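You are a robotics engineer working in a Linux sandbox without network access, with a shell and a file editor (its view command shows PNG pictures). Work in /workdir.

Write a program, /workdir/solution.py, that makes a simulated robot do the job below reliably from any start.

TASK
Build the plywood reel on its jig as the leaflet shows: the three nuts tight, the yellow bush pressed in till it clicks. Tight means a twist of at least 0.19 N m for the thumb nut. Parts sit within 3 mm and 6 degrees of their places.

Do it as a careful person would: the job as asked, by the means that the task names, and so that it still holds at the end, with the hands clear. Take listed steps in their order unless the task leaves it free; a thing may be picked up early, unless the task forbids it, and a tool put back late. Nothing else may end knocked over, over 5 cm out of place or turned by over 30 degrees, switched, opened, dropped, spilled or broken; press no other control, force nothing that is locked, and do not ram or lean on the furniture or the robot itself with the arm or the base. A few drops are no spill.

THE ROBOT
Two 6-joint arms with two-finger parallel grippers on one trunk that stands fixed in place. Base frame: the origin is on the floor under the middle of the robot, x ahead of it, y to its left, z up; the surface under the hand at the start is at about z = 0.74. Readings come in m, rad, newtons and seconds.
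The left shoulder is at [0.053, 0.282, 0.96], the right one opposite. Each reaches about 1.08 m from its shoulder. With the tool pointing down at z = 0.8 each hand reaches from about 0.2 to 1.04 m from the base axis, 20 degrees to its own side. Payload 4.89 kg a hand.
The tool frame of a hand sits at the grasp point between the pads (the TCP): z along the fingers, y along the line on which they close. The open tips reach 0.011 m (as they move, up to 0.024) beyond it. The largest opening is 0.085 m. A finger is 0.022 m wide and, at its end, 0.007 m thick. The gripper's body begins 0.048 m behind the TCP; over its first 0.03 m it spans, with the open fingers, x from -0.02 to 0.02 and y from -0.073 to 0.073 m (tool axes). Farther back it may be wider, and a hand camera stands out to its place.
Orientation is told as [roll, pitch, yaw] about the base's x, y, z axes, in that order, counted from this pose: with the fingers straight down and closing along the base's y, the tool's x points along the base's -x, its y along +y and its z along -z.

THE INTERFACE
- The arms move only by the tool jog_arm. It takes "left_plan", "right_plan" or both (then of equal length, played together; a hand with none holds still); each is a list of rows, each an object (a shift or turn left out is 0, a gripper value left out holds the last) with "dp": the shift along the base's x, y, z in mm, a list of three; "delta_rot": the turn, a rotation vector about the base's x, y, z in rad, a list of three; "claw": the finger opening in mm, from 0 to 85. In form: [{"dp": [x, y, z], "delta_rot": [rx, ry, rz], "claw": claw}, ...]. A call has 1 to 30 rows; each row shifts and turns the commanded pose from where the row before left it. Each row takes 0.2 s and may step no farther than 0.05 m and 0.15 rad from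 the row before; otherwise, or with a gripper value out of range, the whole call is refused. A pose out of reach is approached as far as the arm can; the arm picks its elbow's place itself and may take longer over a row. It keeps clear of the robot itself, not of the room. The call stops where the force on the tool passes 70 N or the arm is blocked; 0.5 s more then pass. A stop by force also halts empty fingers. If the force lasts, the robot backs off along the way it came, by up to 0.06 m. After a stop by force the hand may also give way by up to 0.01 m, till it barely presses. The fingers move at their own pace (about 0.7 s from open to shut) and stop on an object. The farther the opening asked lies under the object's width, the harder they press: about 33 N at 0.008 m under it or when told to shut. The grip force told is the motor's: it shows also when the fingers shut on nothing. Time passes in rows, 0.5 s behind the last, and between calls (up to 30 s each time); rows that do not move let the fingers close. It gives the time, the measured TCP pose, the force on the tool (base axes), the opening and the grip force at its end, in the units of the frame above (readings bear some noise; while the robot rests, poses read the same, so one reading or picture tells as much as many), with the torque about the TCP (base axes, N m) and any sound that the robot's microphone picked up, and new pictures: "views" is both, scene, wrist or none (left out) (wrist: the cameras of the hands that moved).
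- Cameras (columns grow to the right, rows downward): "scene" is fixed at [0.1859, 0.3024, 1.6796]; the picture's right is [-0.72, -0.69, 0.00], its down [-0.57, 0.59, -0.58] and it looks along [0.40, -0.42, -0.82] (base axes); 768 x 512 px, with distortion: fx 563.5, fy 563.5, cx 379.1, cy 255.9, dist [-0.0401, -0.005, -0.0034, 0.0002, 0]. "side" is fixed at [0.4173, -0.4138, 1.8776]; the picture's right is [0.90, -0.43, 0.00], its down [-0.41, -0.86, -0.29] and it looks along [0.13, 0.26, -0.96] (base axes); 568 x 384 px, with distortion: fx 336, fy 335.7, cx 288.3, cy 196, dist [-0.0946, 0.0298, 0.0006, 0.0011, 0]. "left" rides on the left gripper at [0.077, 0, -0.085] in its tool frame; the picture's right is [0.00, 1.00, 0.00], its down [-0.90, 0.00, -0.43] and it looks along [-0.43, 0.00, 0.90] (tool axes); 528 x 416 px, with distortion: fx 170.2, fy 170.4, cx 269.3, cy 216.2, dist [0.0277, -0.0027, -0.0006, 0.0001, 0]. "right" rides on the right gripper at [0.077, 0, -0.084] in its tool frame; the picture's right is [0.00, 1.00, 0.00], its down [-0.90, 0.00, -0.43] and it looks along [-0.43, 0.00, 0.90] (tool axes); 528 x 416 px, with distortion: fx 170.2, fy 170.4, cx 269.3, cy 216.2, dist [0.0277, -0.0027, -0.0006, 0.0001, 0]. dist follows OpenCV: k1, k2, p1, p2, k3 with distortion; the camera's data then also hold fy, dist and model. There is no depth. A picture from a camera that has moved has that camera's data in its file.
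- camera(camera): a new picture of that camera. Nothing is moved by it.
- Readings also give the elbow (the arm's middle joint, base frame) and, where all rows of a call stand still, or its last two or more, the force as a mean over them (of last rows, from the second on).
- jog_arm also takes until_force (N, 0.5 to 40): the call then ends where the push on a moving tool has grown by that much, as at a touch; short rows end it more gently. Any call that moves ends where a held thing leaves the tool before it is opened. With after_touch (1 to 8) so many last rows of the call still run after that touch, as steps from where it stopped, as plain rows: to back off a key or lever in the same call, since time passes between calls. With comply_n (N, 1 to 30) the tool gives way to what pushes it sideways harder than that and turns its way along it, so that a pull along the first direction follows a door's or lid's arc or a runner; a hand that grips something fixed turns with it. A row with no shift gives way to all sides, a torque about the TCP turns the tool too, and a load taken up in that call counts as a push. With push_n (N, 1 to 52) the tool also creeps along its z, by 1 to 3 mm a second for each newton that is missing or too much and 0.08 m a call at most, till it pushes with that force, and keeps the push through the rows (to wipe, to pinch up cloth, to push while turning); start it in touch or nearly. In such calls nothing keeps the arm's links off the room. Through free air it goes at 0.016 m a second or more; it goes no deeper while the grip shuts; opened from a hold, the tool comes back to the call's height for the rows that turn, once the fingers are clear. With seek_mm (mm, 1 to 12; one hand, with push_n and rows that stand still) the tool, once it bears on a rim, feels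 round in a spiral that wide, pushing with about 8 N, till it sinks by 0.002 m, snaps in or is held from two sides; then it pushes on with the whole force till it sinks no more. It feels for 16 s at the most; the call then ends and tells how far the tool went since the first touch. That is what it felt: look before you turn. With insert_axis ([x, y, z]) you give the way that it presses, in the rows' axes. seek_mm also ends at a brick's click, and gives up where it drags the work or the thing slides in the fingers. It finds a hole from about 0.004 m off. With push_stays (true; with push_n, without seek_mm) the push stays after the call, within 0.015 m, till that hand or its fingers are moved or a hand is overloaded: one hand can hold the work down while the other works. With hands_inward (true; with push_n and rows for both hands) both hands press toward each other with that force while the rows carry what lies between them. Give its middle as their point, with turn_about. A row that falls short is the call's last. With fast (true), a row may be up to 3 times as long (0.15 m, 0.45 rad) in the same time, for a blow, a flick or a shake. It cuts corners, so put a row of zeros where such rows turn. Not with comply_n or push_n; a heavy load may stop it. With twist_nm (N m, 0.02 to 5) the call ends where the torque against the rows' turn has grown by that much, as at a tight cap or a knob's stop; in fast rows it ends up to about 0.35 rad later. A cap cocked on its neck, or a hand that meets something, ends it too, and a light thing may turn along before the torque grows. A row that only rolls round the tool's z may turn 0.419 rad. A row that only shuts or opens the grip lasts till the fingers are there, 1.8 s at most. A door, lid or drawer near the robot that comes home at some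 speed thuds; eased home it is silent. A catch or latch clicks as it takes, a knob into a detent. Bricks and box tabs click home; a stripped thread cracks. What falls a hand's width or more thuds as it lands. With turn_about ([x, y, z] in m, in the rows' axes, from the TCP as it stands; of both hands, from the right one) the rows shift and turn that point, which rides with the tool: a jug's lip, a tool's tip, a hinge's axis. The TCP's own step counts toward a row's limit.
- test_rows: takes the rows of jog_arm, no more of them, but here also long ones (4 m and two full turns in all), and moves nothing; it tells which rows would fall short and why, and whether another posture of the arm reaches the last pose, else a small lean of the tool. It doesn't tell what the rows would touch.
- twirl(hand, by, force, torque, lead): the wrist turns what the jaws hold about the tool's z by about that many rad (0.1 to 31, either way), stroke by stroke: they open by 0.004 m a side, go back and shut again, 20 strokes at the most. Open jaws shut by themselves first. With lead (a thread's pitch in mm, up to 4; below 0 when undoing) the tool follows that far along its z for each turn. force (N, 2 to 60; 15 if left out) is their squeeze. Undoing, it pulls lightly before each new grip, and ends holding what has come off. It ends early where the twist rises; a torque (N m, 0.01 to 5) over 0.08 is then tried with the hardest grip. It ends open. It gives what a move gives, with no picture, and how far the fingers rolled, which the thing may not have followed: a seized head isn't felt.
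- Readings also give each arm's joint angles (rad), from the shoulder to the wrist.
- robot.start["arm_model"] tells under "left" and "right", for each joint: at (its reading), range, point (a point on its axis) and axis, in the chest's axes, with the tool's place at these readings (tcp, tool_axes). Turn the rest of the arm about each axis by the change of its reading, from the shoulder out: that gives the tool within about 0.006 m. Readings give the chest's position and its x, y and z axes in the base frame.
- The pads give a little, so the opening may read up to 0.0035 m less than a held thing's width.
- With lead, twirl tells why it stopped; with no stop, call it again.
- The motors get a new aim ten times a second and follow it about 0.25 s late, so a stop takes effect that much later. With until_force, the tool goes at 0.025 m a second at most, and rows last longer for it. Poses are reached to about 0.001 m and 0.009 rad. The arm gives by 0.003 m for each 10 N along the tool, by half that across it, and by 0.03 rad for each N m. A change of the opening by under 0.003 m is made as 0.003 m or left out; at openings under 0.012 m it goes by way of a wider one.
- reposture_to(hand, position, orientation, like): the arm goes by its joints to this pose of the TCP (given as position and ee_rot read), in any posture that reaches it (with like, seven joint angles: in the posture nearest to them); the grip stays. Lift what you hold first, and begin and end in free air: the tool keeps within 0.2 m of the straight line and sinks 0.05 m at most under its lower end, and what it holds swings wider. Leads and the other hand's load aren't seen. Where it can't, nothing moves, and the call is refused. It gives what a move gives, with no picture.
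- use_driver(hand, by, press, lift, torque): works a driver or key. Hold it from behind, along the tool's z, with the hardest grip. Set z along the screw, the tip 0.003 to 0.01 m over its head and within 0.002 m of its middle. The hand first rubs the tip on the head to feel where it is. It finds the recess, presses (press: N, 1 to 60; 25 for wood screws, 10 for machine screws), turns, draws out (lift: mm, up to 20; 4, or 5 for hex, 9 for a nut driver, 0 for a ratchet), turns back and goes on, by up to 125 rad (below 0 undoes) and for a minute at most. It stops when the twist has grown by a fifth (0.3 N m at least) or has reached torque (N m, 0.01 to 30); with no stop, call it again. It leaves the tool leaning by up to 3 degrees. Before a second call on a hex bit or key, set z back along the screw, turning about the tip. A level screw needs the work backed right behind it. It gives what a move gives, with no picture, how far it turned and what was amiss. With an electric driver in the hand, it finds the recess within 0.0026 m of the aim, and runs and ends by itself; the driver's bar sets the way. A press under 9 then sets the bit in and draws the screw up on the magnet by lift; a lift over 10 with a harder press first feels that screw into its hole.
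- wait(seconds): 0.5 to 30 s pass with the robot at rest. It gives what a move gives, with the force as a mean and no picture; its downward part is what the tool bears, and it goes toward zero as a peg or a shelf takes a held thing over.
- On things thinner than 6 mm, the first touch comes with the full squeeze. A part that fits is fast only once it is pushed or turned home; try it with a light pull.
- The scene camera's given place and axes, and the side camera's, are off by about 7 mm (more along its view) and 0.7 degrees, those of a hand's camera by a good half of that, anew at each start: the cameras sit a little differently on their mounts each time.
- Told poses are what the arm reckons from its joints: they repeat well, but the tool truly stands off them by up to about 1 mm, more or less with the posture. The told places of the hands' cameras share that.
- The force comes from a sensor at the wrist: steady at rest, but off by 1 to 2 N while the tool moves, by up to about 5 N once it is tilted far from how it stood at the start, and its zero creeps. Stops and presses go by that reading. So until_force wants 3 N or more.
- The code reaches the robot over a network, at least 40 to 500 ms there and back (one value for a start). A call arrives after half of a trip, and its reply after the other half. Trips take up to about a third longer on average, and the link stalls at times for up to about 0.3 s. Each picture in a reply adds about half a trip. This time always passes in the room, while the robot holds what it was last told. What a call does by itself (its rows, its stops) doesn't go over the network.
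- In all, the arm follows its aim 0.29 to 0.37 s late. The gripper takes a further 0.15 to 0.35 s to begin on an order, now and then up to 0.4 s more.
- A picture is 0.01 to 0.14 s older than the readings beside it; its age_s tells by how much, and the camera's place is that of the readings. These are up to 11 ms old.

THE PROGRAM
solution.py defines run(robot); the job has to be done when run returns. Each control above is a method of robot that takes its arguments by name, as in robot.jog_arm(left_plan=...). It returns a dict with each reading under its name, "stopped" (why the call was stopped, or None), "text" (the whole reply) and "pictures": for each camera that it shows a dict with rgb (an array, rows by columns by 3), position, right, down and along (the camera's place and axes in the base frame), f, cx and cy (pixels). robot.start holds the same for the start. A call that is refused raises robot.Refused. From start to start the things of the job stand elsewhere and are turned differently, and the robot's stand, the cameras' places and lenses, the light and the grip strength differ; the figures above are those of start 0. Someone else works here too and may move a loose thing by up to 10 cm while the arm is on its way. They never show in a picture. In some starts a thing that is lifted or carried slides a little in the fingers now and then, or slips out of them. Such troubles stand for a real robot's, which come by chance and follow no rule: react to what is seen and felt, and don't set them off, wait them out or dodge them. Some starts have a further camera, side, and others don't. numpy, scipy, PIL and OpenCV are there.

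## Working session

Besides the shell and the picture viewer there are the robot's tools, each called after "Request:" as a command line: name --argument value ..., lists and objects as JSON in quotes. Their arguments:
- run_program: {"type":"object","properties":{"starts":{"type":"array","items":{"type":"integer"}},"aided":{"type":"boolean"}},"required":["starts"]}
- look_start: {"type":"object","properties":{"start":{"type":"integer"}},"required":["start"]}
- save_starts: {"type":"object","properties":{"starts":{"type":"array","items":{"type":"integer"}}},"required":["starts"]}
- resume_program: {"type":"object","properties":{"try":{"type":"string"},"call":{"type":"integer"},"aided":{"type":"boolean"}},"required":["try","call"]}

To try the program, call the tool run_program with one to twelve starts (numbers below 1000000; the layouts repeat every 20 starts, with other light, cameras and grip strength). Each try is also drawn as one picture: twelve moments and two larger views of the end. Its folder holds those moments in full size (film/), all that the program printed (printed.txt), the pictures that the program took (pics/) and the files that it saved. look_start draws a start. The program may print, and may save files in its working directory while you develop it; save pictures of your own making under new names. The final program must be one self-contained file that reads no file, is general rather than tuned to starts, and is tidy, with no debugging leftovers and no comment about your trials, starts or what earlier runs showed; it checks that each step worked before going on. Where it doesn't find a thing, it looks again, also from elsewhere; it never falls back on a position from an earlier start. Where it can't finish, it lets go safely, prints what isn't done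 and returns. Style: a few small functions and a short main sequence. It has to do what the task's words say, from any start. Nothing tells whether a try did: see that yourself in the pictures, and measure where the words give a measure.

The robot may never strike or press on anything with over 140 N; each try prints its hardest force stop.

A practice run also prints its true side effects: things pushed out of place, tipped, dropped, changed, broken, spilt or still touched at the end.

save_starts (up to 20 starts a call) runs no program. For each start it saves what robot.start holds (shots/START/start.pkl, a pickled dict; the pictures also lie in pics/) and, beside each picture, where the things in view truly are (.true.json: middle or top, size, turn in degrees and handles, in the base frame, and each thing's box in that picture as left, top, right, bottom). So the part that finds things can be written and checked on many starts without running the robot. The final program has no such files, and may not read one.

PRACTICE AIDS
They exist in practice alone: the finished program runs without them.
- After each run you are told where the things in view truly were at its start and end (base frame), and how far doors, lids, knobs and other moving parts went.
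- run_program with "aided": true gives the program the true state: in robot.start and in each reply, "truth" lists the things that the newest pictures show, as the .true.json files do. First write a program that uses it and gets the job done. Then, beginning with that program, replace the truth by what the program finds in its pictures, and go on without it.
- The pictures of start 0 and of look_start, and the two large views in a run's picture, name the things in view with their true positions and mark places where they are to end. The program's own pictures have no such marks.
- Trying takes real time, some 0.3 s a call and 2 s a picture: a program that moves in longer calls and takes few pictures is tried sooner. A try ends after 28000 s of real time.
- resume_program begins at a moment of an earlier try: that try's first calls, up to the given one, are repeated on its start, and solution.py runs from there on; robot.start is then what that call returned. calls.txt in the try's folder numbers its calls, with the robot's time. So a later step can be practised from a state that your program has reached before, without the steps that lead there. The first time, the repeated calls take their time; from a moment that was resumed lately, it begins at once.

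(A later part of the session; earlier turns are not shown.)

View /workdir/tmp/m.png

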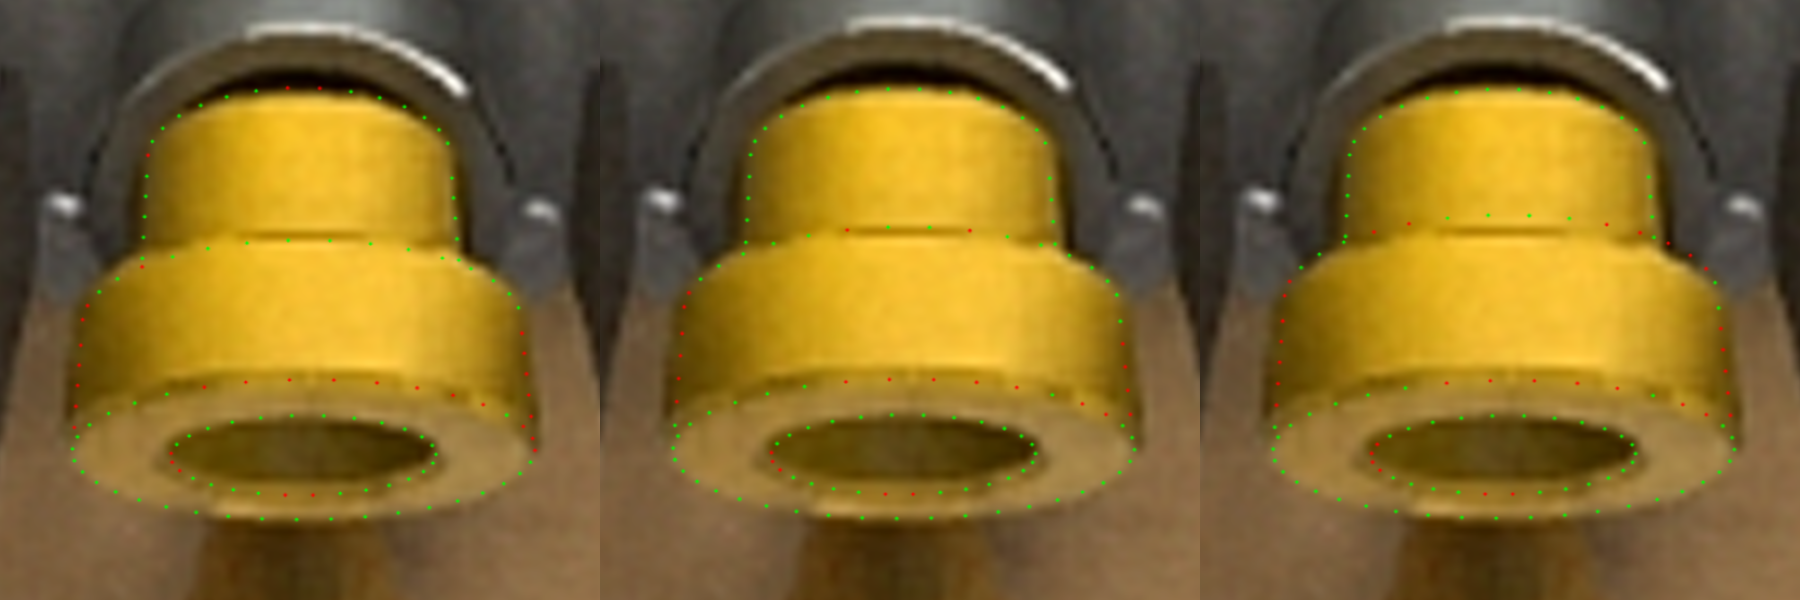

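```bash
cd /workdir && wc -l src/*.py && cat src/a_geometry.py src/b_vision.py
```

```text
  165 src/a_geometry.py
  202 src/b_vision.py
  124 src/c_hand.py
  200 src/d_cell.py
  183 src/e_steps.py
   43 src/z_dev.py
  917 total
"""Builds the plywood reel on its jig: tube, six staves, upper flange, three nuts, bush.

Parts are found with the hand cameras by fitting their edges. Poses are 4 x 4 matrices in
the base frame, in metres; the sizes of parts and gripper are written in millimetres.
"""
import itertools
import re
from collections import namedtuple

import cv2
import numpy as np
from scipy.spatial.transform import Rotation

MM = 0.001
DEG = np.pi / 180
TABLE = 0.74
UP = np.array([0.0, 0.0, 1.0])
inv, norm = np.linalg.inv, np.linalg.norm


# ---------------------------------------------------------------- poses and shapes

def frame(position=(0, 0, 0), turn=(0, 0, 0)):
    pose = np.eye(4)
    pose[:3, :3] = Rotation.from_rotvec(turn).as_matrix()
    pose[:3, 3] = position
    return pose


def spin(angle):
    return frame(turn=(0, 0, angle))


def apply(pose, points):
    return np.asarray(points) @ pose[:3, :3].T + pose[:3, 3]


def rotvec(pose):
    return Rotation.from_matrix(pose[:3, :3]).as_rotvec()


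def polar(radius, angle, z=0.0):
    return np.stack(np.broadcast_arrays(radius * np.cos(angle), radius * np.sin(angle), z), -1)


def spread(low, high, step, least=1):
    """The middles of equal pieces of a span."""
    count = max(least, round((high - low) / step))
    return low + (np.arange(count) + 0.5) * (high - low) / count


def grid(*axes):
    return np.stack(np.meshgrid(*axes, indexing="ij"), -1).reshape(-1, len(axes))


def block(low, high, step=5 * MM):
    return grid(*[np.linspace(a, b, int(np.ceil((b - a) / step)) + 1) for a, b in zip(low, high)])


Ring = namedtuple("Ring", "inner outer foot top half", defaults=[np.pi])


def outline(ring, z, face):
    """Edge samples round one flat face of a ring: point, that face's normal, the wall's normal."""
    for radius, side in (ring.inner, -1), (ring.outer, 1):
        if radius:
            angle = spread(-ring.half, ring.half, np.sqrt(0.5 / radius), 12)
            yield polar(radius * MM, angle, z * MM), face * UP, polar(side, angle)
    for side in (-1, 1) if ring.half < np.pi else ():
        radii = spread(ring.inner + 1, ring.outer - 1, 2) * MM
        yield polar(radii, side * ring.half, z * MM), face * UP, polar(1, side * (ring.half + np.pi / 2))


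def uprights(ring):
    """Edge samples along a ring's walls: its corners, and facets that show as its silhouette."""
    z = spread(ring.foot + 1, ring.top - 1, np.sqrt(ring.top - ring.foot) / 2) * MM
    for angle in spread(-ring.half, ring.half, 10 * DEG):
        yield polar(ring.outer * MM, angle, z), polar(1, angle - 5 * DEG), polar(1, angle + 5 * DEG)
    for side in (-1, 1) if ring.half < np.pi else ():
        for radius, wall in (ring.inner, -1), (ring.outer, 1):
            angle = side * ring.half
            yield polar(radius * MM, angle, z), polar(wall, angle), polar(1, angle + side * np.pi / 2)


class Shape:
    """A solid made of rings about its z axis, with cuts (pose, ring) let into its top face."""

    def __init__(self, name, colour, rings, cuts=(), symmetry=0.0):
        self.name, self.colour, self.rings, self.symmetry = name, colour, rings, symmetry
        edges = [edge for ring in rings for edge in
                 (*outline(ring, ring.top, 1), *outline(ring, ring.foot, -1), *uprights(ring))]
        solid = sum(len(edge[0]) for edge in edges)
        edges += [(apply(pose, point), face, -wall @ pose[:3, :3].T)
                  for pose, ring in cuts for point, face, wall in outline(ring, ring.top, 1)]
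        point, face, wall = edges = np.hstack([np.broadcast_arrays(*edge) for edge in edges])
        covered = self.contains(point + 0.5 * MM * (face - wall)) & (face[:, 2] != 0)
        hollow = (np.arange(len(point)) >= solid) | ((point * wall).sum(1) < 0) & (rings[0].half == np.pi)
        (self.point, self.face, self.wall), self.hollow = edges[:, ~covered], hollow[~covered]
        self.smooth = (self.face * self.wall).sum(1) > 0.9
        self.along = np.cross(self.face, self.wall)
        self.along /= norm(self.along, axis=1, keepdims=True)
        self.cloud = np.vstack([
            polar(radius * MM, np.linspace(-ring.half, ring.half, int(radius * ring.half / 2) + 2), z * MM)
            for ring in rings
            for radius in np.linspace(ring.inner, ring.outer, int((ring.outer - ring.inner) / 5) + 2)
            for z in np.linspace(ring.foot, ring.top, int((ring.top - ring.foot) / 7) + 2)])
        self.box = np.array([self.cloud.min(0), self.cloud.max(0)])
        self.middle = self.box.mean(0)
        self.height = self.box[1, 2]

    def contains(self, points):
        x, y, z = np.moveaxis(points / MM, -1, 0)
        radius, angle = np.hypot(x, y), abs(np.arctan2(y, x))
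        return np.any([(ring.inner < radius) & (radius < ring.outer) & (angle <= ring.half)
                       & (ring.foot < z) & (z < ring.top) for ring in self.rings], 0)

    def visible(self, eye):
        """Which edge samples show from an eye in the shape's frame, and which of their two faces do."""
        ray = eye - self.point
        ray /= norm(ray, axis=1, keepdims=True)
        face, wall = (self.face * ray).sum(1) > 0, (self.wall * ray).sum(1) > 0
        shown = np.flatnonzero(np.where(self.smooth, face != wall, face | wall))
        steps = np.geomspace(1, 90, 14)[:, None, None] * MM
        start = self.point[shown] + 0.3 * MM * (self.face[shown] + self.wall[shown])
        hidden = self.contains(start + steps * ray[shown]).any(0)
        shown = shown[~hidden & (face[shown] | ~self.hollow[shown])]
        return shown, face[shown], wall[shown]


def holes(radius, first, size, z):
    return [(frame(polar(radius * MM, (first + k * 120) * DEG)), Ring(0, size, 0, z)) for k in range(3)]


STUD_CIRCLE = 56
POCKETS = [spin((30 + 60 * k) * DEG) for k in range(6)]
LOWER = Shape("lower flange", "wood", [Ring(16.3, 125, 0, 12)],
              [(pocket, Ring(64.5, 75.6, 0, 12, 28.5 * DEG)) for pocket in POCKETS] + holes(102, 60, 5.3, 12),
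              120 * DEG)
UPPER = Shape("upper flange", "wood", [Ring(13.5, 125, 0, 18), Ring(13.5, 17.5, 18, 37.5)],
              holes(STUD_CIRCLE, 0, 3.6, 18) + holes(102, 60, 5.3, 18) + [(np.eye(4), Ring(0, 34.2, 0, 20))],
              120 * DEG)
STAVE = Shape("stave", "wood", [Ring(65, 74.8, 0, 99.8, 28.2 * DEG)], symmetry=360 * DEG)
TUBE = Shape("tube", "steel", [Ring(13.4, 16, 0, 99)])
NUT = Shape("nut", "brass", [Ring(3.3, 9.5, 0, 5), Ring(3.3, 12.2, 5, 21)])
BUSH = Shape("bush", "yellow", [Ring(10.2, 13.2, 0, 15), Ring(10.2, 17.7, 15, 25)])


def fingertip(opening):
    """How far the fingers reach beyond the TCP, in mm."""
    return np.sqrt(57.15 ** 2 - (opening / 2 - 5.3) ** 2) - 33.15


def gripper(opening):
    """Boxes (low corner, high corner) in the tool frame: fingers, body, wrist, and last the camera."""
    gap, tip = opening / 2, fingertip(opening)
    finger = [((-11, gap, tip - 19), (11, gap + 7.5, tip)),
              ((-11, gap, tip - 37), (11, gap + 11, tip - 19)),
              ((-14, gap + 2, tip - 45), (14, gap + 20, tip - 35)),
              ((-14, gap + 10, -52), (14, gap + 31, tip - 44)),
              ((-20, gap / 2 + 5, -52), (20, gap + 13, tip - 40)),
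              ((-20, 7, -95), (20, 63 + opening / 8.5, -50))]
    boxes = finger + [((a, -e, c), (d, -b, f)) for (a, b, c), (d, e, f) in finger]
    boxes += [((-20, -40, -110), (20, 40, -58)), ((-38, -40, -110), (38, 40, -70)),
              ((-50, -50, -300), (50, 50, -110)), ((38, -25, -135), (104, 25, -70))]
    return np.array(boxes) * MM


# ---------------------------------------------------------------- pictures

def ramp(value, low, high):
    return np.clip((value - low) / (high - low), 0, 1)


def likeness(rgb, colour):
    """How much each pixel looks like a material, from 0 to 1."""
    red, green, blue = np.moveaxis(np.log(cv2.GaussianBlur(rgb.astype(np.float32), (0, 0), 0.7) + 8), -1, 0)
    warm, yellow = red - green, (red + green) / 2 - blue
    light = red - np.median(red[warm <= max(-0.25, warm.min())])
    if colour == "wood":
        return ramp(warm, 0.0, 0.15) * ramp(yellow, 0.25, 0.4) * ramp(yellow, 1.1, 0.8) * ramp(light, -0.6, 1.3)
    if colour == "brass":
        return ramp(warm, -0.25, -0.05) * ramp(yellow, 0.45, 0.7) * ramp(warm - yellow / 2, 0.0, -0.12)
    if colour == "yellow":
        return ramp(warm, -0.15, 0.0) * ramp(yellow, 0.7, 1.1)
    if colour == "table":
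        return ramp(warm, -0.12, -0.24)
    if colour == "paper":
        return ramp(warm, -0.14, -0.06) * ramp(yellow, 0.45, 0.25) * ramp(light, 0.5, 0.8)
    if colour == "dark":
        return ramp(abs(warm), 0.3, 0.15) * ramp(light, 0.6, 0.3)
    return ramp(light, -1.0, 0.8) * ramp(warm, 0.25, 0.1) * ramp(yellow, 0.6, 0.4) * 2


def sample(image, pixels, method=cv2.INTER_LINEAR):
    return cv2.remap(image, pixels.astype(np.float32), None, method, borderMode=cv2.BORDER_REPLICATE)


class View:
    """One picture of a hand camera, with the pose and opening of that hand."""

    def __init__(self, picture, told, hand):
        self.picture, self.told, self.hand, self.tool = picture, told, hand, hand.pose
        self.fingers = gripper(hand.opening)[:-2] + np.array([[-MM], [MM]])
        light = cv2.GaussianBlur((picture["rgb"] / np.float32(255)) ** 2.2, (0, 0), 0.6)
        self.level = cv2.GaussianBlur(light.mean(2), (0, 0), 1.5) + 0.02
        self.slope = [cv2.Scharr(light, -1, *order, scale=1 / 32) for order in ((1, 0), (0, 1))]

    @property
    def camera(self):
        return self.told @ self.hand.mount

    def project(self, points, nudge=np.eye(4)):
        x, y, depth = np.moveaxis(apply(inv(self.camera @ nudge), points), -1, 0)
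        x, y = (np.clip(value / np.maximum(depth, 1e-6), -2.2, 2.2) for value in (x, y))
        k1, k2, p1, p2, k3 = self.picture["dist"]
        r2 = x * x + y * y
        gain = 1 + r2 * (k1 + r2 * (k2 + r2 * k3))
        u = x * gain + 2 * p1 * x * y + p2 * (r2 + 2 * x * x)
        v = y * gain + p1 * (r2 + 2 * y * y) + 2 * p2 * x * y
        return np.stack([u * self.picture["f"] + self.picture["cx"], v * self.picture["fy"] + self.picture["cy"]], -1)

    def sees(self, points):
        """Which points lie in the picture and not behind the gripper."""
        pixels = self.project(points)
        seen = ((pixels > 3) & (pixels < np.array(self.level.shape[::-1]) - 4)).all(-1)
        eye = apply(inv(self.tool), self.camera[:3, 3])
        ray = apply(inv(self.tool), points[seen]) - eye
        crossings = (self.fingers - eye)[:, :, None] / np.where(ray == 0, 1e-9, ray)
        enter, leave = crossings.min(1).max(-1), crossings.max(1).min(-1)
        seen[seen] = ~((enter < leave) & (enter < 1) & (leave > 0)).any(0)
        return seen

    def edges(self, shape, pose, reach):
        """Seeks each visible edge sample across its edge: (sample, normal, pixel found, shift, clarity)."""
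        shown, face, wall = shape.visible(apply(inv(pose), self.camera[:3, 3]))
        points = apply(pose, shape.point[shown])
        keep = self.sees(points)
        shown, points, face, wall = shown[keep], points[keep], face[keep], wall[keep]
        if not len(shown):
            return shown, np.zeros((0, 2)), np.zeros((0, 2)), np.zeros(0), np.zeros(0)
        along, faces, walls = (vectors[shown] @ pose[:3, :3].T for vectors in (shape.along, shape.face, shape.wall))
        pixels = self.project(points)
        normal = (self.project(points + 0.1 * MM * along) - pixels) @ [[0, 1], [-1, 0]]
        normal /= norm(normal, axis=1, keepdims=True) + 1e-12
        # A face that is turned up is redder than its wall and than a hole in it.
        top = face & (faces[:, 2] > 0.8) & ~shape.smooth[shown]
        lit = top & (wall | shape.hollow[shown])
        inward = np.sign(((self.project(points - 0.1 * MM * walls) - pixels) * normal).sum(1))
        shifts = np.arange(-reach - 0.5, reach + 0.6, 0.5)
        track = pixels[:, None] + shifts[:, None] * normal[:, None]
        slope = sum(sample(self.slope[k], track, cv2.INTER_CUBIC) * normal[:, k, None, None] for k in (0, 1))
        strength = np.where(lit[:, None], slope[..., 0] * inward[:, None], norm(slope, axis=2) / 1.3)
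        before, here, after = strength[:, :-2], strength[:, 1:-1], strength[:, 2:]
        contrast = here / sample(self.level, track)[:, 1:-1] * ((here > before) & (here >= after))
        merit = np.sqrt(np.clip(contrast, 0, 0.6)) * np.exp(-0.5 * (shifts[1:-1] / reach) ** 2)
        best = np.arange(len(shown)), merit.argmax(1)
        bend = np.minimum(before[best] - 2 * here[best] + after[best], -1e-9)
        shift = shifts[1:-1][best[1]] + np.clip(0.25 * (before[best] - after[best]) / bend, -0.3, 0.3)
        clarity = ramp(contrast[best], 0.03, 0.12) * np.where(top, 1, 0.5)
        return shown, normal, pixels + shift[:, None] * normal, shift, clarity


def support(shape, pose, views, within=1.0):
    """How well the pictures bear out the shape's edges at this pose, from 0 to 1."""
    found = total = 0
    for view in views:
        shown, _, _, shift, clarity = view.edges(shape, pose, within + 0.5)
        found += (clarity / (1 + (shift / within) ** 4)).sum()
        total += np.where((shape.face[shown] @ pose[2, :3] > 0.8) & ~shape.smooth[shown], 1, 0.5).sum()
    return found / (total + 5)


def refine(shape, pose, views, slack, axes=np.eye(4), reaches=(5, 3, 2, 1.5), hand=None):
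    """Fits the pose to the edges. Slack: how far it may shift (mm) and turn (degrees) along the axes.

    With a hand given, the way that its camera sits on its mount is fitted too.
    """
    scale = np.multiply([*slack, 5, 5, 8, 0.6, 0.6, 0.6], ([MM] * 3 + [DEG] * 3) * 2)
    pivot = frame(apply(pose, shape.middle), rotvec(axes))
    local, mount = inv(pivot) @ pose, hand and hand.mount
    x = np.zeros(12 if hand else 6)

    def moved(x, first=0):
        return frame(*np.split(x[first:first + 6] * scale[first:first + 6], 2))

    def misses(x):
        nudge = inv(hand.mount) @ mount @ moved(x, 6) if hand else np.eye(4)
        return np.concatenate([
            ((view.project(apply(pivot @ moved(x) @ local, shape.point[shown]), nudge) - found) * normal).sum(1)
            for view, (shown, normal, found, _, _) in zip(views, seen)])

    for reach in reaches:
        seen = [view.edges(shape, pivot @ moved(x) @ local, reach) for view in views]
        clarity = np.concatenate([edges[4] for edges in seen])
        miss = misses(x)
        slopes = np.column_stack([(misses(x + 0.01 * unit) - miss) / 0.01 for unit in np.eye(len(x))])
        step = np.zeros(len(x))
        for width in np.geomspace(reach, reach / 5, 6):
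            weighted = slopes.T * clarity / (1 + ((miss + slopes @ step) / width) ** 2) / (reach / 2) ** 2
            step = -np.linalg.solve(weighted @ slopes + np.eye(len(x)), weighted @ miss + x)
        x += step
        if hand:
            hand.mount = mount @ moved(x, 6)
    return pivot @ moved(x) @ local


def best_of(shape, poses, views, within):
    return max(poses, key=lambda pose: support(shape, pose, views, within))


STEP = 3 * MM
ROWS, COLUMNS = np.arange(0.28, 1.16, STEP), np.arange(-0.85, 0.8, STEP)


def chart(views, colour, z):
    """A map of a material at one height: the mean over the pictures, the steepest counting most."""
    points = grid(ROWS, COLUMNS, [z]).reshape(len(ROWS), len(COLUMNS), 3).astype(np.float32)
    total = count = 0
    for view in views:
        ray = view.camera[:3, 3] - points
        weight = view.sees(points) * (ray[..., 2] / norm(ray, axis=-1)) ** 6
        total += weight * sample(likeness(view.picture["rgb"], colour), view.project(points))
        count += weight
    return (total / (count + 0.005)).astype(np.float32)


def stamp_of(shape, rest):
    """The shape seen from above, 1 mm a pixel, as weights: plus inside it and minus around it."""
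    cloud = apply(rest, shape.cloud)
    half = int(norm(cloud[:, :2], axis=1).max() / MM) + 8
    span = np.arange(-half, half + 1) * MM
    points = grid(span, span, spread(cloud[:, 2].min(), cloud[:, 2].max(), 3 * MM))
    inside = shape.contains(apply(inv(rest), points)).reshape(len(span), len(span), -1).any(2).astype(np.float32)
    around = cv2.dilate(inside, cv2.getStructuringElement(cv2.MORPH_ELLIPSE, (13, 13))) - inside
    return inside / inside.sum() - around / around.sum()


def peaks(image, stamp, yaws, allowed, count):
    """Where a stamp matches a chart best: a list of (score, shift and turn on the table)."""
    half = len(stamp) // 2
    span = np.arange(-(half // 3), half // 3 + 1) * STEP / MM
    points = grid(span, span, [0]).reshape(len(span), len(span), 3)
    soft = cv2.GaussianBlur(stamp.astype(np.float32), (0, 0), 1.2) * (STEP / MM) ** 2
    scores = np.array([cv2.filter2D(image, -1, sample(soft, apply(spin(-yaw), points)[..., 1::-1] + half))
                       for yaw in yaws])
    best = scores.max(0) * allowed
    rows, columns = np.nonzero((best == cv2.dilate(best, np.ones((5, 5)))) & (best > 0.08))
    order = np.argsort(-best[rows, columns])[:count]
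    return [(best[i, j], frame((ROWS[i], COLUMNS[j], 0), (0, 0, yaws[scores[:, i, j].argmax()])))
            for i, j in zip(rows[order], columns[order])]


def resting(shape, tip=0.0):
    """The shape on the table, its middle over the origin, tipped about the y axis."""
    pose = frame(turn=(0, tip, 0)) @ frame(-shape.middle)
    return frame((0, 0, TABLE - apply(pose, shape.cloud)[:, 2].min())) @ pose


def search(shape, tip, views, allowed, count):
    """Likely poses of a shape that rests in a given way."""
    rest = resting(shape, tip)
    upright = abs(rest[2, 2]) > 0.9
    widest = max(shape.rings, key=lambda ring: ring.outer)
    level = apply(rest, (0, 0, widest.top * MM) if tip == 0 else shape.middle)[2]
    yaws = [0.0] if upright and shape is not STAVE else np.arange(-180, 180, 8) * DEG
    found = peaks(chart(views, shape.colour, level), stamp_of(shape, rest), yaws, allowed, count)
    return [(score, place @ rest) for score, place in found]
```

```bash
cd /workdir && cat src/c_hand.py src/d_cell.py
```

```text
# ---------------------------------------------------------------- hands

class Retry(Exception):
    """Something is not as expected: look again, then go on."""


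class GiveUp(Exception):
    """The job cannot be finished."""


DOWN = np.diag([-1.0, 1.0, -1.0, 1.0])


def tool_pose(position, yaw=0.0, lean=(0, 0, 0)):
    return frame(position, lean) @ spin(yaw) @ DOWN


def lean_and_yaw(pose):
    """Splits the turn of an upright frame into a lean (rotation vector) and a yaw."""
    axis = np.cross(UP, pose[:3, 2])
    lean = axis / (norm(axis) + 1e-12) * np.arctan2(norm(axis), pose[2, 2])
    return lean, rotvec(frame(turn=-lean) @ pose)[2]


def raised(pose, height):
    return frame((0, 0, height)) @ pose


def backed(tool, distance):
    return tool @ frame((0, 0, -distance))


def path(start, end, step=0.035):
    """Tool poses on the straight way from one to the other; the wrist never rolls past its back."""
    a, b = (np.hstack([pose[:3, 3], *lean_and_yaw(pose @ DOWN)]) for pose in (start, end))
    count = int(max(norm(b[:3] - a[:3]) / step, (norm(b[3:6] - a[3:6]) + abs(b[6] - a[6])) / 0.13)) + 1
    return [tool_pose(x[:3], x[6], x[3:6]) for x in np.linspace(a, b, count + 1)[1:]]


class Hand:
    def __init__(self, robot, side):
        self.robot, self.side, self.sign = robot, side, 1 if side == "left" else -1
        self.shoulder = np.add(robot.start["chest position"], robot.start["arm_model"][side]["point"][0])
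        self.home = tool_pose((0.42, 0.55 * self.sign, 1.06))
        self.mount = np.eye(4)  # how the camera sits off its told place
        self.lenses = []  # the camera's told place in the tool frame, picture by picture
        self.part = self.grasp = None  # what it holds, and the tool's pose in that part's frame
        self.read(robot.start)

    def read(self, reply):
        turn = Rotation.from_euler("xyz", reply[self.side + "_ee_rot"]).as_rotvec()
        self.pose = frame(reply[self.side + "_position"], turn) @ DOWN
        self.opening = reply[self.side + "_opening"] / MM
        self.reply = reply
        if self.part:
            self.part.pose = self.pose @ inv(self.grasp)
            if "left the tool" in (reply["stopped"] or "") or self.opening < 3:
                name, self.part = self.part.shape.name, None
                raise Retry(f"the {name} slipped out of the fingers")
        return reply["stopped"]

    def jog(self, rows, **options):
        return self.read(self.robot.jog_arm(**{self.side + "_plan": rows}, **options))

    def follow(self, poses, opening=None, touch=None):
        """Goes through the poses. With touch (N) it stops at a contact and tells so; else a stop is a fault."""
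        rows = []
        for a, b in zip([self.pose, *poses], poses):
            shift, turn = b[:3, 3] - a[:3, 3], rotvec(b @ inv(a))
            count = int(max(norm(shift) / 0.048, norm(turn) / 0.145)) + 1
            rows += [{"dp": (shift / count / MM).tolist(), "delta_rot": (turn / count).tolist()}] * count
        if opening is not None:
            rows[0] = {**rows[0], "claw": float(opening)}
        for first in range(0, len(rows), 30):
            stop = self.jog(rows[first:first + 30], **({"until_force": touch} if touch else {}))
            if stop and not touch:
                raise Retry(f"the {self.side} arm was stopped: {stop}")
            if stop:
                return True
        return False

    def move(self, pose, opening=None, touch=None, step=0.035):
        return self.follow([self.in_reach(pose) for pose in path(self.pose, pose, step)], opening, touch)

    def claw(self, opening):
        self.jog([{"claw": float(np.clip(opening, 0, 85))}, {}])

    def look(self):
        """Takes a picture. The camera's place is steadier than the readings, so the pose follows from it."""
        self.jog([{}], views="wrist")
        picture = self.reply["pictures"][self.side]
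        axes = np.column_stack([picture[name] for name in ("right", "down", "along")])
        told = frame(picture["position"], Rotation.from_matrix(axes).as_rotvec())
        self.lenses.append(inv(self.pose) @ told)
        lens = np.mean(self.lenses, 0)
        self.pose = told @ inv(frame(lens[:3, 3], rotvec(lens)))
        if self.part:
            self.part.pose = self.pose @ inv(self.grasp)
        return View(picture, told, self)

    def reaches(self, tool):
        """Whether the arm gets there with its elbow a little bent and its wrist within its range."""
        wrist = tool[:3, 3] - 0.242 * tool[:3, 2] - self.shoulder
        radius = max(np.hypot(*wrist[:2]), 0.14)
        azimuth = np.arctan2(wrist[1], wrist[0]) + self.sign * np.arcsin(0.134 / radius)
        link = np.cross(tool[:3, 2], polar(1, azimuth + np.pi / 2))
        if radius < 0.25 or norm(link) < 0.4:
            return False
        link /= norm(link)
        joint = wrist - 0.1 * link
        roll = np.arctan2(link @ -tool[:3, 1], link @ -tool[:3, 0])
        unwound = abs(roll - lean_and_yaw(tool @ DOWN)[1] + azimuth) < np.pi
        return np.hypot(joint @ polar(1, azimuth), joint[2]) < 0.808 and abs(roll) < 2.7 and unwound

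    def in_reach(self, tool):
        """The pose itself, or else leant outward just so far that the arm gets there."""
        axis = np.cross(tool[:3, 3] - self.shoulder, UP)
        for angle in np.arange(0, 0.7, 0.02):
            leant = frame(tool[:3, 3], axis / norm(axis) * angle) @ frame(-tool[:3, 3]) @ tool
            if self.reaches(leant):
                return leant
        return tool


# ---------------------------------------------------------------- the bench

# Where the TCP grips an upright part, its width there, how deep it goes into its seat (mm); how many there are.
Handling = namedtuple("Handling", "point width depth count")
HANDLING = {TUBE: Handling((0, 0, 88), 32, 5.5, 1), STAVE: Handling((69.5, 0, 89), 11, 6, 6),
            UPPER: Handling((0, 0, 45), 35, 36, 1), NUT: Handling((0, 0, 29), 24.5, 12, 3),
            BUSH: Handling((0, 0, 38.5), 35.5, 15, 1)}
FLAT = (3, 3, 0.3, 0.05, 0.05, 3)  # slack of a thing that stands on a known level
FREE = (4, 4, 4, 4, 4, 6)


class Part:
    def __init__(self, shape, pose):
        self.shape, self.pose, self.seat = shape, pose, None

    @property
    def middle(self):
        return apply(self.pose, self.shape.middle)


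def gap(boxes, pose, points):
    """How near the points come to boxes at a pose."""
    local = apply(inv(pose), points)
    for axis in 2, 1, 0:
        local = local[(local[:, axis] > boxes[..., axis].min() - 0.02) & (local[:, axis] < boxes[..., axis].max() + 0.02)]
    local = np.ascontiguousarray(local.T)
    return min(np.maximum(low[:, None] - local, local - high[:, None]).max(0).min(initial=0.02) for low, high in boxes)


def hand_gap(tool, opening, points):
    boxes = gripper(opening)
    rise = tool[2, :3] * boxes
    return min(gap(boxes, tool, points), tool[2, 3] + rise.min(1).sum(1).min() - TABLE + 3 * MM)


def part_gap(shape, pose, points):
    local = apply(inv(pose), points)
    radial = np.hypot(local[:, 0], local[:, 1]) - max(ring.outer for ring in shape.rings) * MM
    return np.maximum(np.maximum(shape.box[0] - local, local - shape.box[1]).max(1), radial).min(initial=1)


def near(points, place, radius):
    return points[norm(points[:, :2] - place[:2], axis=1) < radius]


def nearest(views, point, count=3):
    shown = [view for view in views if view.sees(point[None])[0]]
    return sorted(shown, key=lambda view: norm(view.camera[:3, 3] - point))[:count]


class Cell:
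    """The two hands and all that is known of the bench."""

    def __init__(self, robot):
        self.hands = [Hand(robot, "left"), Hand(robot, "right")]
        self.parts = []
        self.jig = None  # the pose of the lower flange
        self.ground = None  # the chart's mask of the table top
        self.fixtures = np.zeros((0, 3))

    def obstacles(self, but=None):
        return np.vstack([self.fixtures] + [apply(part.pose, part.shape.cloud)
                                            for part in self.parts if part is not but])

    def travel(self, hand, tool, opening=None):
        """Rises, crosses at a height that clears everything, and comes down to a pose."""
        other = self.hands[hand is self.hands[0]]
        if tool is not hand.home and norm(other.pose[:3, 3] - other.home[:3, 3]) > 0.02:
            self.travel(other, other.home, 85)
        points, wide = self.obstacles(hand.part), max(hand.opening, opening or 0)

        def clear(pose):
            around = near(points, pose[:3, 3], 0.3)
            return hand_gap(pose, wide, around) > 10 * MM and not (
                hand.part and part_gap(hand.part.shape, pose @ inv(hand.grasp), around) < 10 * MM)

        lowest = max(hand.pose[2, 3], tool[2, 3])
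        for z in np.arange(lowest, max(lowest + 0.01, 1.13), 0.012):
            start, end = (raised(pose, z - pose[2, 3]) for pose in (hand.pose, tool))
            if all(clear(hand.in_reach(pose)) for pose in [start, *path(start, end)]):
                break
        if z - hand.pose[2, 3] > 2 * MM:
            hand.move(start)
        hand.move(end, opening)
        if z - tool[2, 3] > 2 * MM:
            hand.move(tool, step=0.025)

    def survey(self, shift=0.0):
        """Pictures of the whole table from above."""
        views = []
        for hand in self.hands:
            for x, y in (0.56, 0.44), (0.8, 0.44), (0.8, 0.24), (0.56, 0.24), (0.68, 0.05):
                self.travel(hand, tool_pose((x + shift, hand.sign * (y + shift), 1.05), 8 * shift), 85)
                views.append(hand.look())
        return views

    def find_ground(self, views):
        """Marks the table top on the chart, without the leaflet's stand, which becomes an obstacle."""
        table = chart(views, "table", TABLE)
        contours = cv2.findContours((table > 0.5).astype(np.uint8), cv2.RETR_EXTERNAL, cv2.CHAIN_APPROX_SIMPLE)[0]
        self.ground = np.zeros(table.shape, np.uint8)
        cv2.fillConvexPoly(self.ground, cv2.convexHull(max(contours, key=cv2.contourArea)), 1)
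        edge = np.zeros((461, 461))
        edge[230:245, 20:441], edge[215:230, 20:441] = 1, -1
        contrast = chart(views, "paper", TABLE) - table
        for score, place in peaks(contrast, edge / edge.clip(0).sum(), np.arange(-30, 31) * DEG, self.ground, 1):
            log("leaflet", score, place)  # dev
            sheet = apply(frame(turn=(0, 25 * DEG, 0)), block((0, -0.22, 0), (0, 0.22, 0.3), 8 * MM))
            back = sheet * [-1, 1, 1] + [0.26, 0, 0]
            self.fixtures = apply(raised(place, TABLE), np.vstack([sheet, back]))
            corners = apply(place, [(0, -0.22, 0), (0, 0.22, 0), (0.6, 0.22, 0), (0.6, -0.22, 0)])
            cells = (corners[:, 1::-1] - [COLUMNS[0], ROWS[0]]) / STEP
            cv2.fillConvexPoly(self.ground, cells.round().astype(np.int32), 0)

    def find_jig(self, views):
        """The lower flange is the wooden disc that lies on a dark plate."""
        wood, dark = (chart(views, colour, TABLE + 0.02) for colour in ("wood", "dark"))
        radius = np.hypot(*np.mgrid[-150:151, -150:151])
        disc, rim = radius < 123, (radius > 130) & (radius < 150)
        found = peaks(wood - dark, disc / disc.sum() - rim / rim.sum(), [0.0], 1, 1)
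        log("jig", found)  # dev
        if found and found[0][0] > 0.85:
            self.jig = raised(found[0][1], TABLE + 10 * MM)

    def calibrate(self, hand, survey):
        """Fits the hand's camera, and the jig, to pictures of the lower flange from several sides."""
        views = nearest([view for view in survey if view.hand is hand], self.jig[:3, 3])
        for x, z, yaw, lean in (0, 0.25, 0, 0), (-0.05, 0.19, 0, -0.3), (0, 0.18, -1.9, 0), (0, 0.18, 1.9, 0):
            self.travel(hand, tool_pose(self.jig[:3, 3] + (x, 0, z), yaw, (0, lean, 0)), 85)
            views.append(hand.look())
        level = (10, 10, 0.01, 0.01, 0.01)
        pose = refine(LOWER, self.jig, views, (*level, 0.01), reaches=(12, 8, 5, 3, 2), hand=hand)
        pose = best_of(LOWER, [pose @ spin(angle * DEG) for angle in range(-60, 60)], views[-4:], 1)
        self.jig = refine(LOWER, pose, views, (*level, 2), reaches=(2, 1.5, 1.5), hand=hand)
        log("calibrated", hand.side, hand.mount, self.jig, support(LOWER, self.jig, views))  # dev
        if support(LOWER, self.jig, views) < 0.6:
            raise GiveUp("the lower flange is not clearly seen")
        return views[-4:-3]

    def add_fixtures(self):
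        """Adds the jig and the rack that the staves stand in to the obstacles."""
        studs = [polar(STUD_CIRCLE * MM, k * 120 * DEG) + block((-2 * MM, -2 * MM, 0), (2 * MM, 2 * MM, 0.136))
                 for k in range(3)]
        jig = np.vstack([LOWER.cloud, block((-0.135, -0.14, 0), (0.135, 0.14, 0)), *studs])
        staves = [part for part in self.parts if part.shape is STAVE]
        rack = frame(np.mean([part.middle for part in staves], 0) * [1, 1, 0] + [0, 0, TABLE + 0.02],
                     (0, 0, np.median([lean_and_yaw(part.pose)[1] for part in staves])))
        self.fixtures = np.vstack([self.fixtures, apply(self.jig, jig),
                                   apply(rack, block((-0.093, -0.105, 0), (0.093, 0.105, 0)))])

    def find(self, shape, views):
        """Adds the missing parts of one kind that the pictures show."""
        for tip in (0.0,):
            found = []
            for score, pose in search(shape, tip, views, self.ground, HANDLING[shape].count + 5):
                close = nearest(views, apply(pose, shape.middle))
                if close and shape is UPPER:
                    pose = refine(shape, pose, close, (5, 5, 1, 0.05, 0.05, 0.01))
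                    pose = best_of(shape, [pose @ spin(angle * DEG) for angle in range(-60, 60, 2)], close, 1)
                if close:
                    pose = refine(shape, pose, close, (4, 4, 4, 0.5, 0.5, 6), reaches=(3, 2, 1.5))
                    found.append((support(shape, pose, close, 0.8), score, Part(shape, pose)))
            log("found", shape.name, [(round(a, 2), round(b, 2), c.middle) for a, b, c in found])  # dev
            for quality, score, part in sorted(found, key=lambda item: -item[0] - item[1]):
                taken = norm(part.middle - self.jig[:3, 3]) < 0.03 or any(
                    norm(part.middle - other.middle) < 0.02 for other in self.parts)
                if quality > 0.5 and self.missing(shape) and not taken:
                    self.parts.append(part)

    def missing(self, shape):
        return HANDLING[shape].count - sum(part.shape is shape for part in self.parts)

    def take_stock(self, views):
        """Finds all loose parts anew; while some are missing, it looks again from other places."""
        self.parts = [part for part in self.parts if part.seat]
        for shift in 0.05, -0.05, None:
            for shape in filter(self.missing, HANDLING):
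                self.find(shape, views)
            if shift is None or not any(map(self.missing, HANDLING)):
                return
            views = views + self.survey(shift)

    def set_up(self):
        for shift in 0.0, 0.05, -0.05:
            views = self.survey(shift)
            self.find_jig(views)
            if self.jig is not None:
                break
        else:
            raise GiveUp("the jig is not found")
        self.find_ground(views)
        for hand in self.hands[::-1]:
            views += self.calibrate(hand, views)
        self.find_ground(views)
        self.take_stock(views)
        if self.missing(STAVE):
            raise GiveUp("not all staves are found")
        self.add_fixtures()
```

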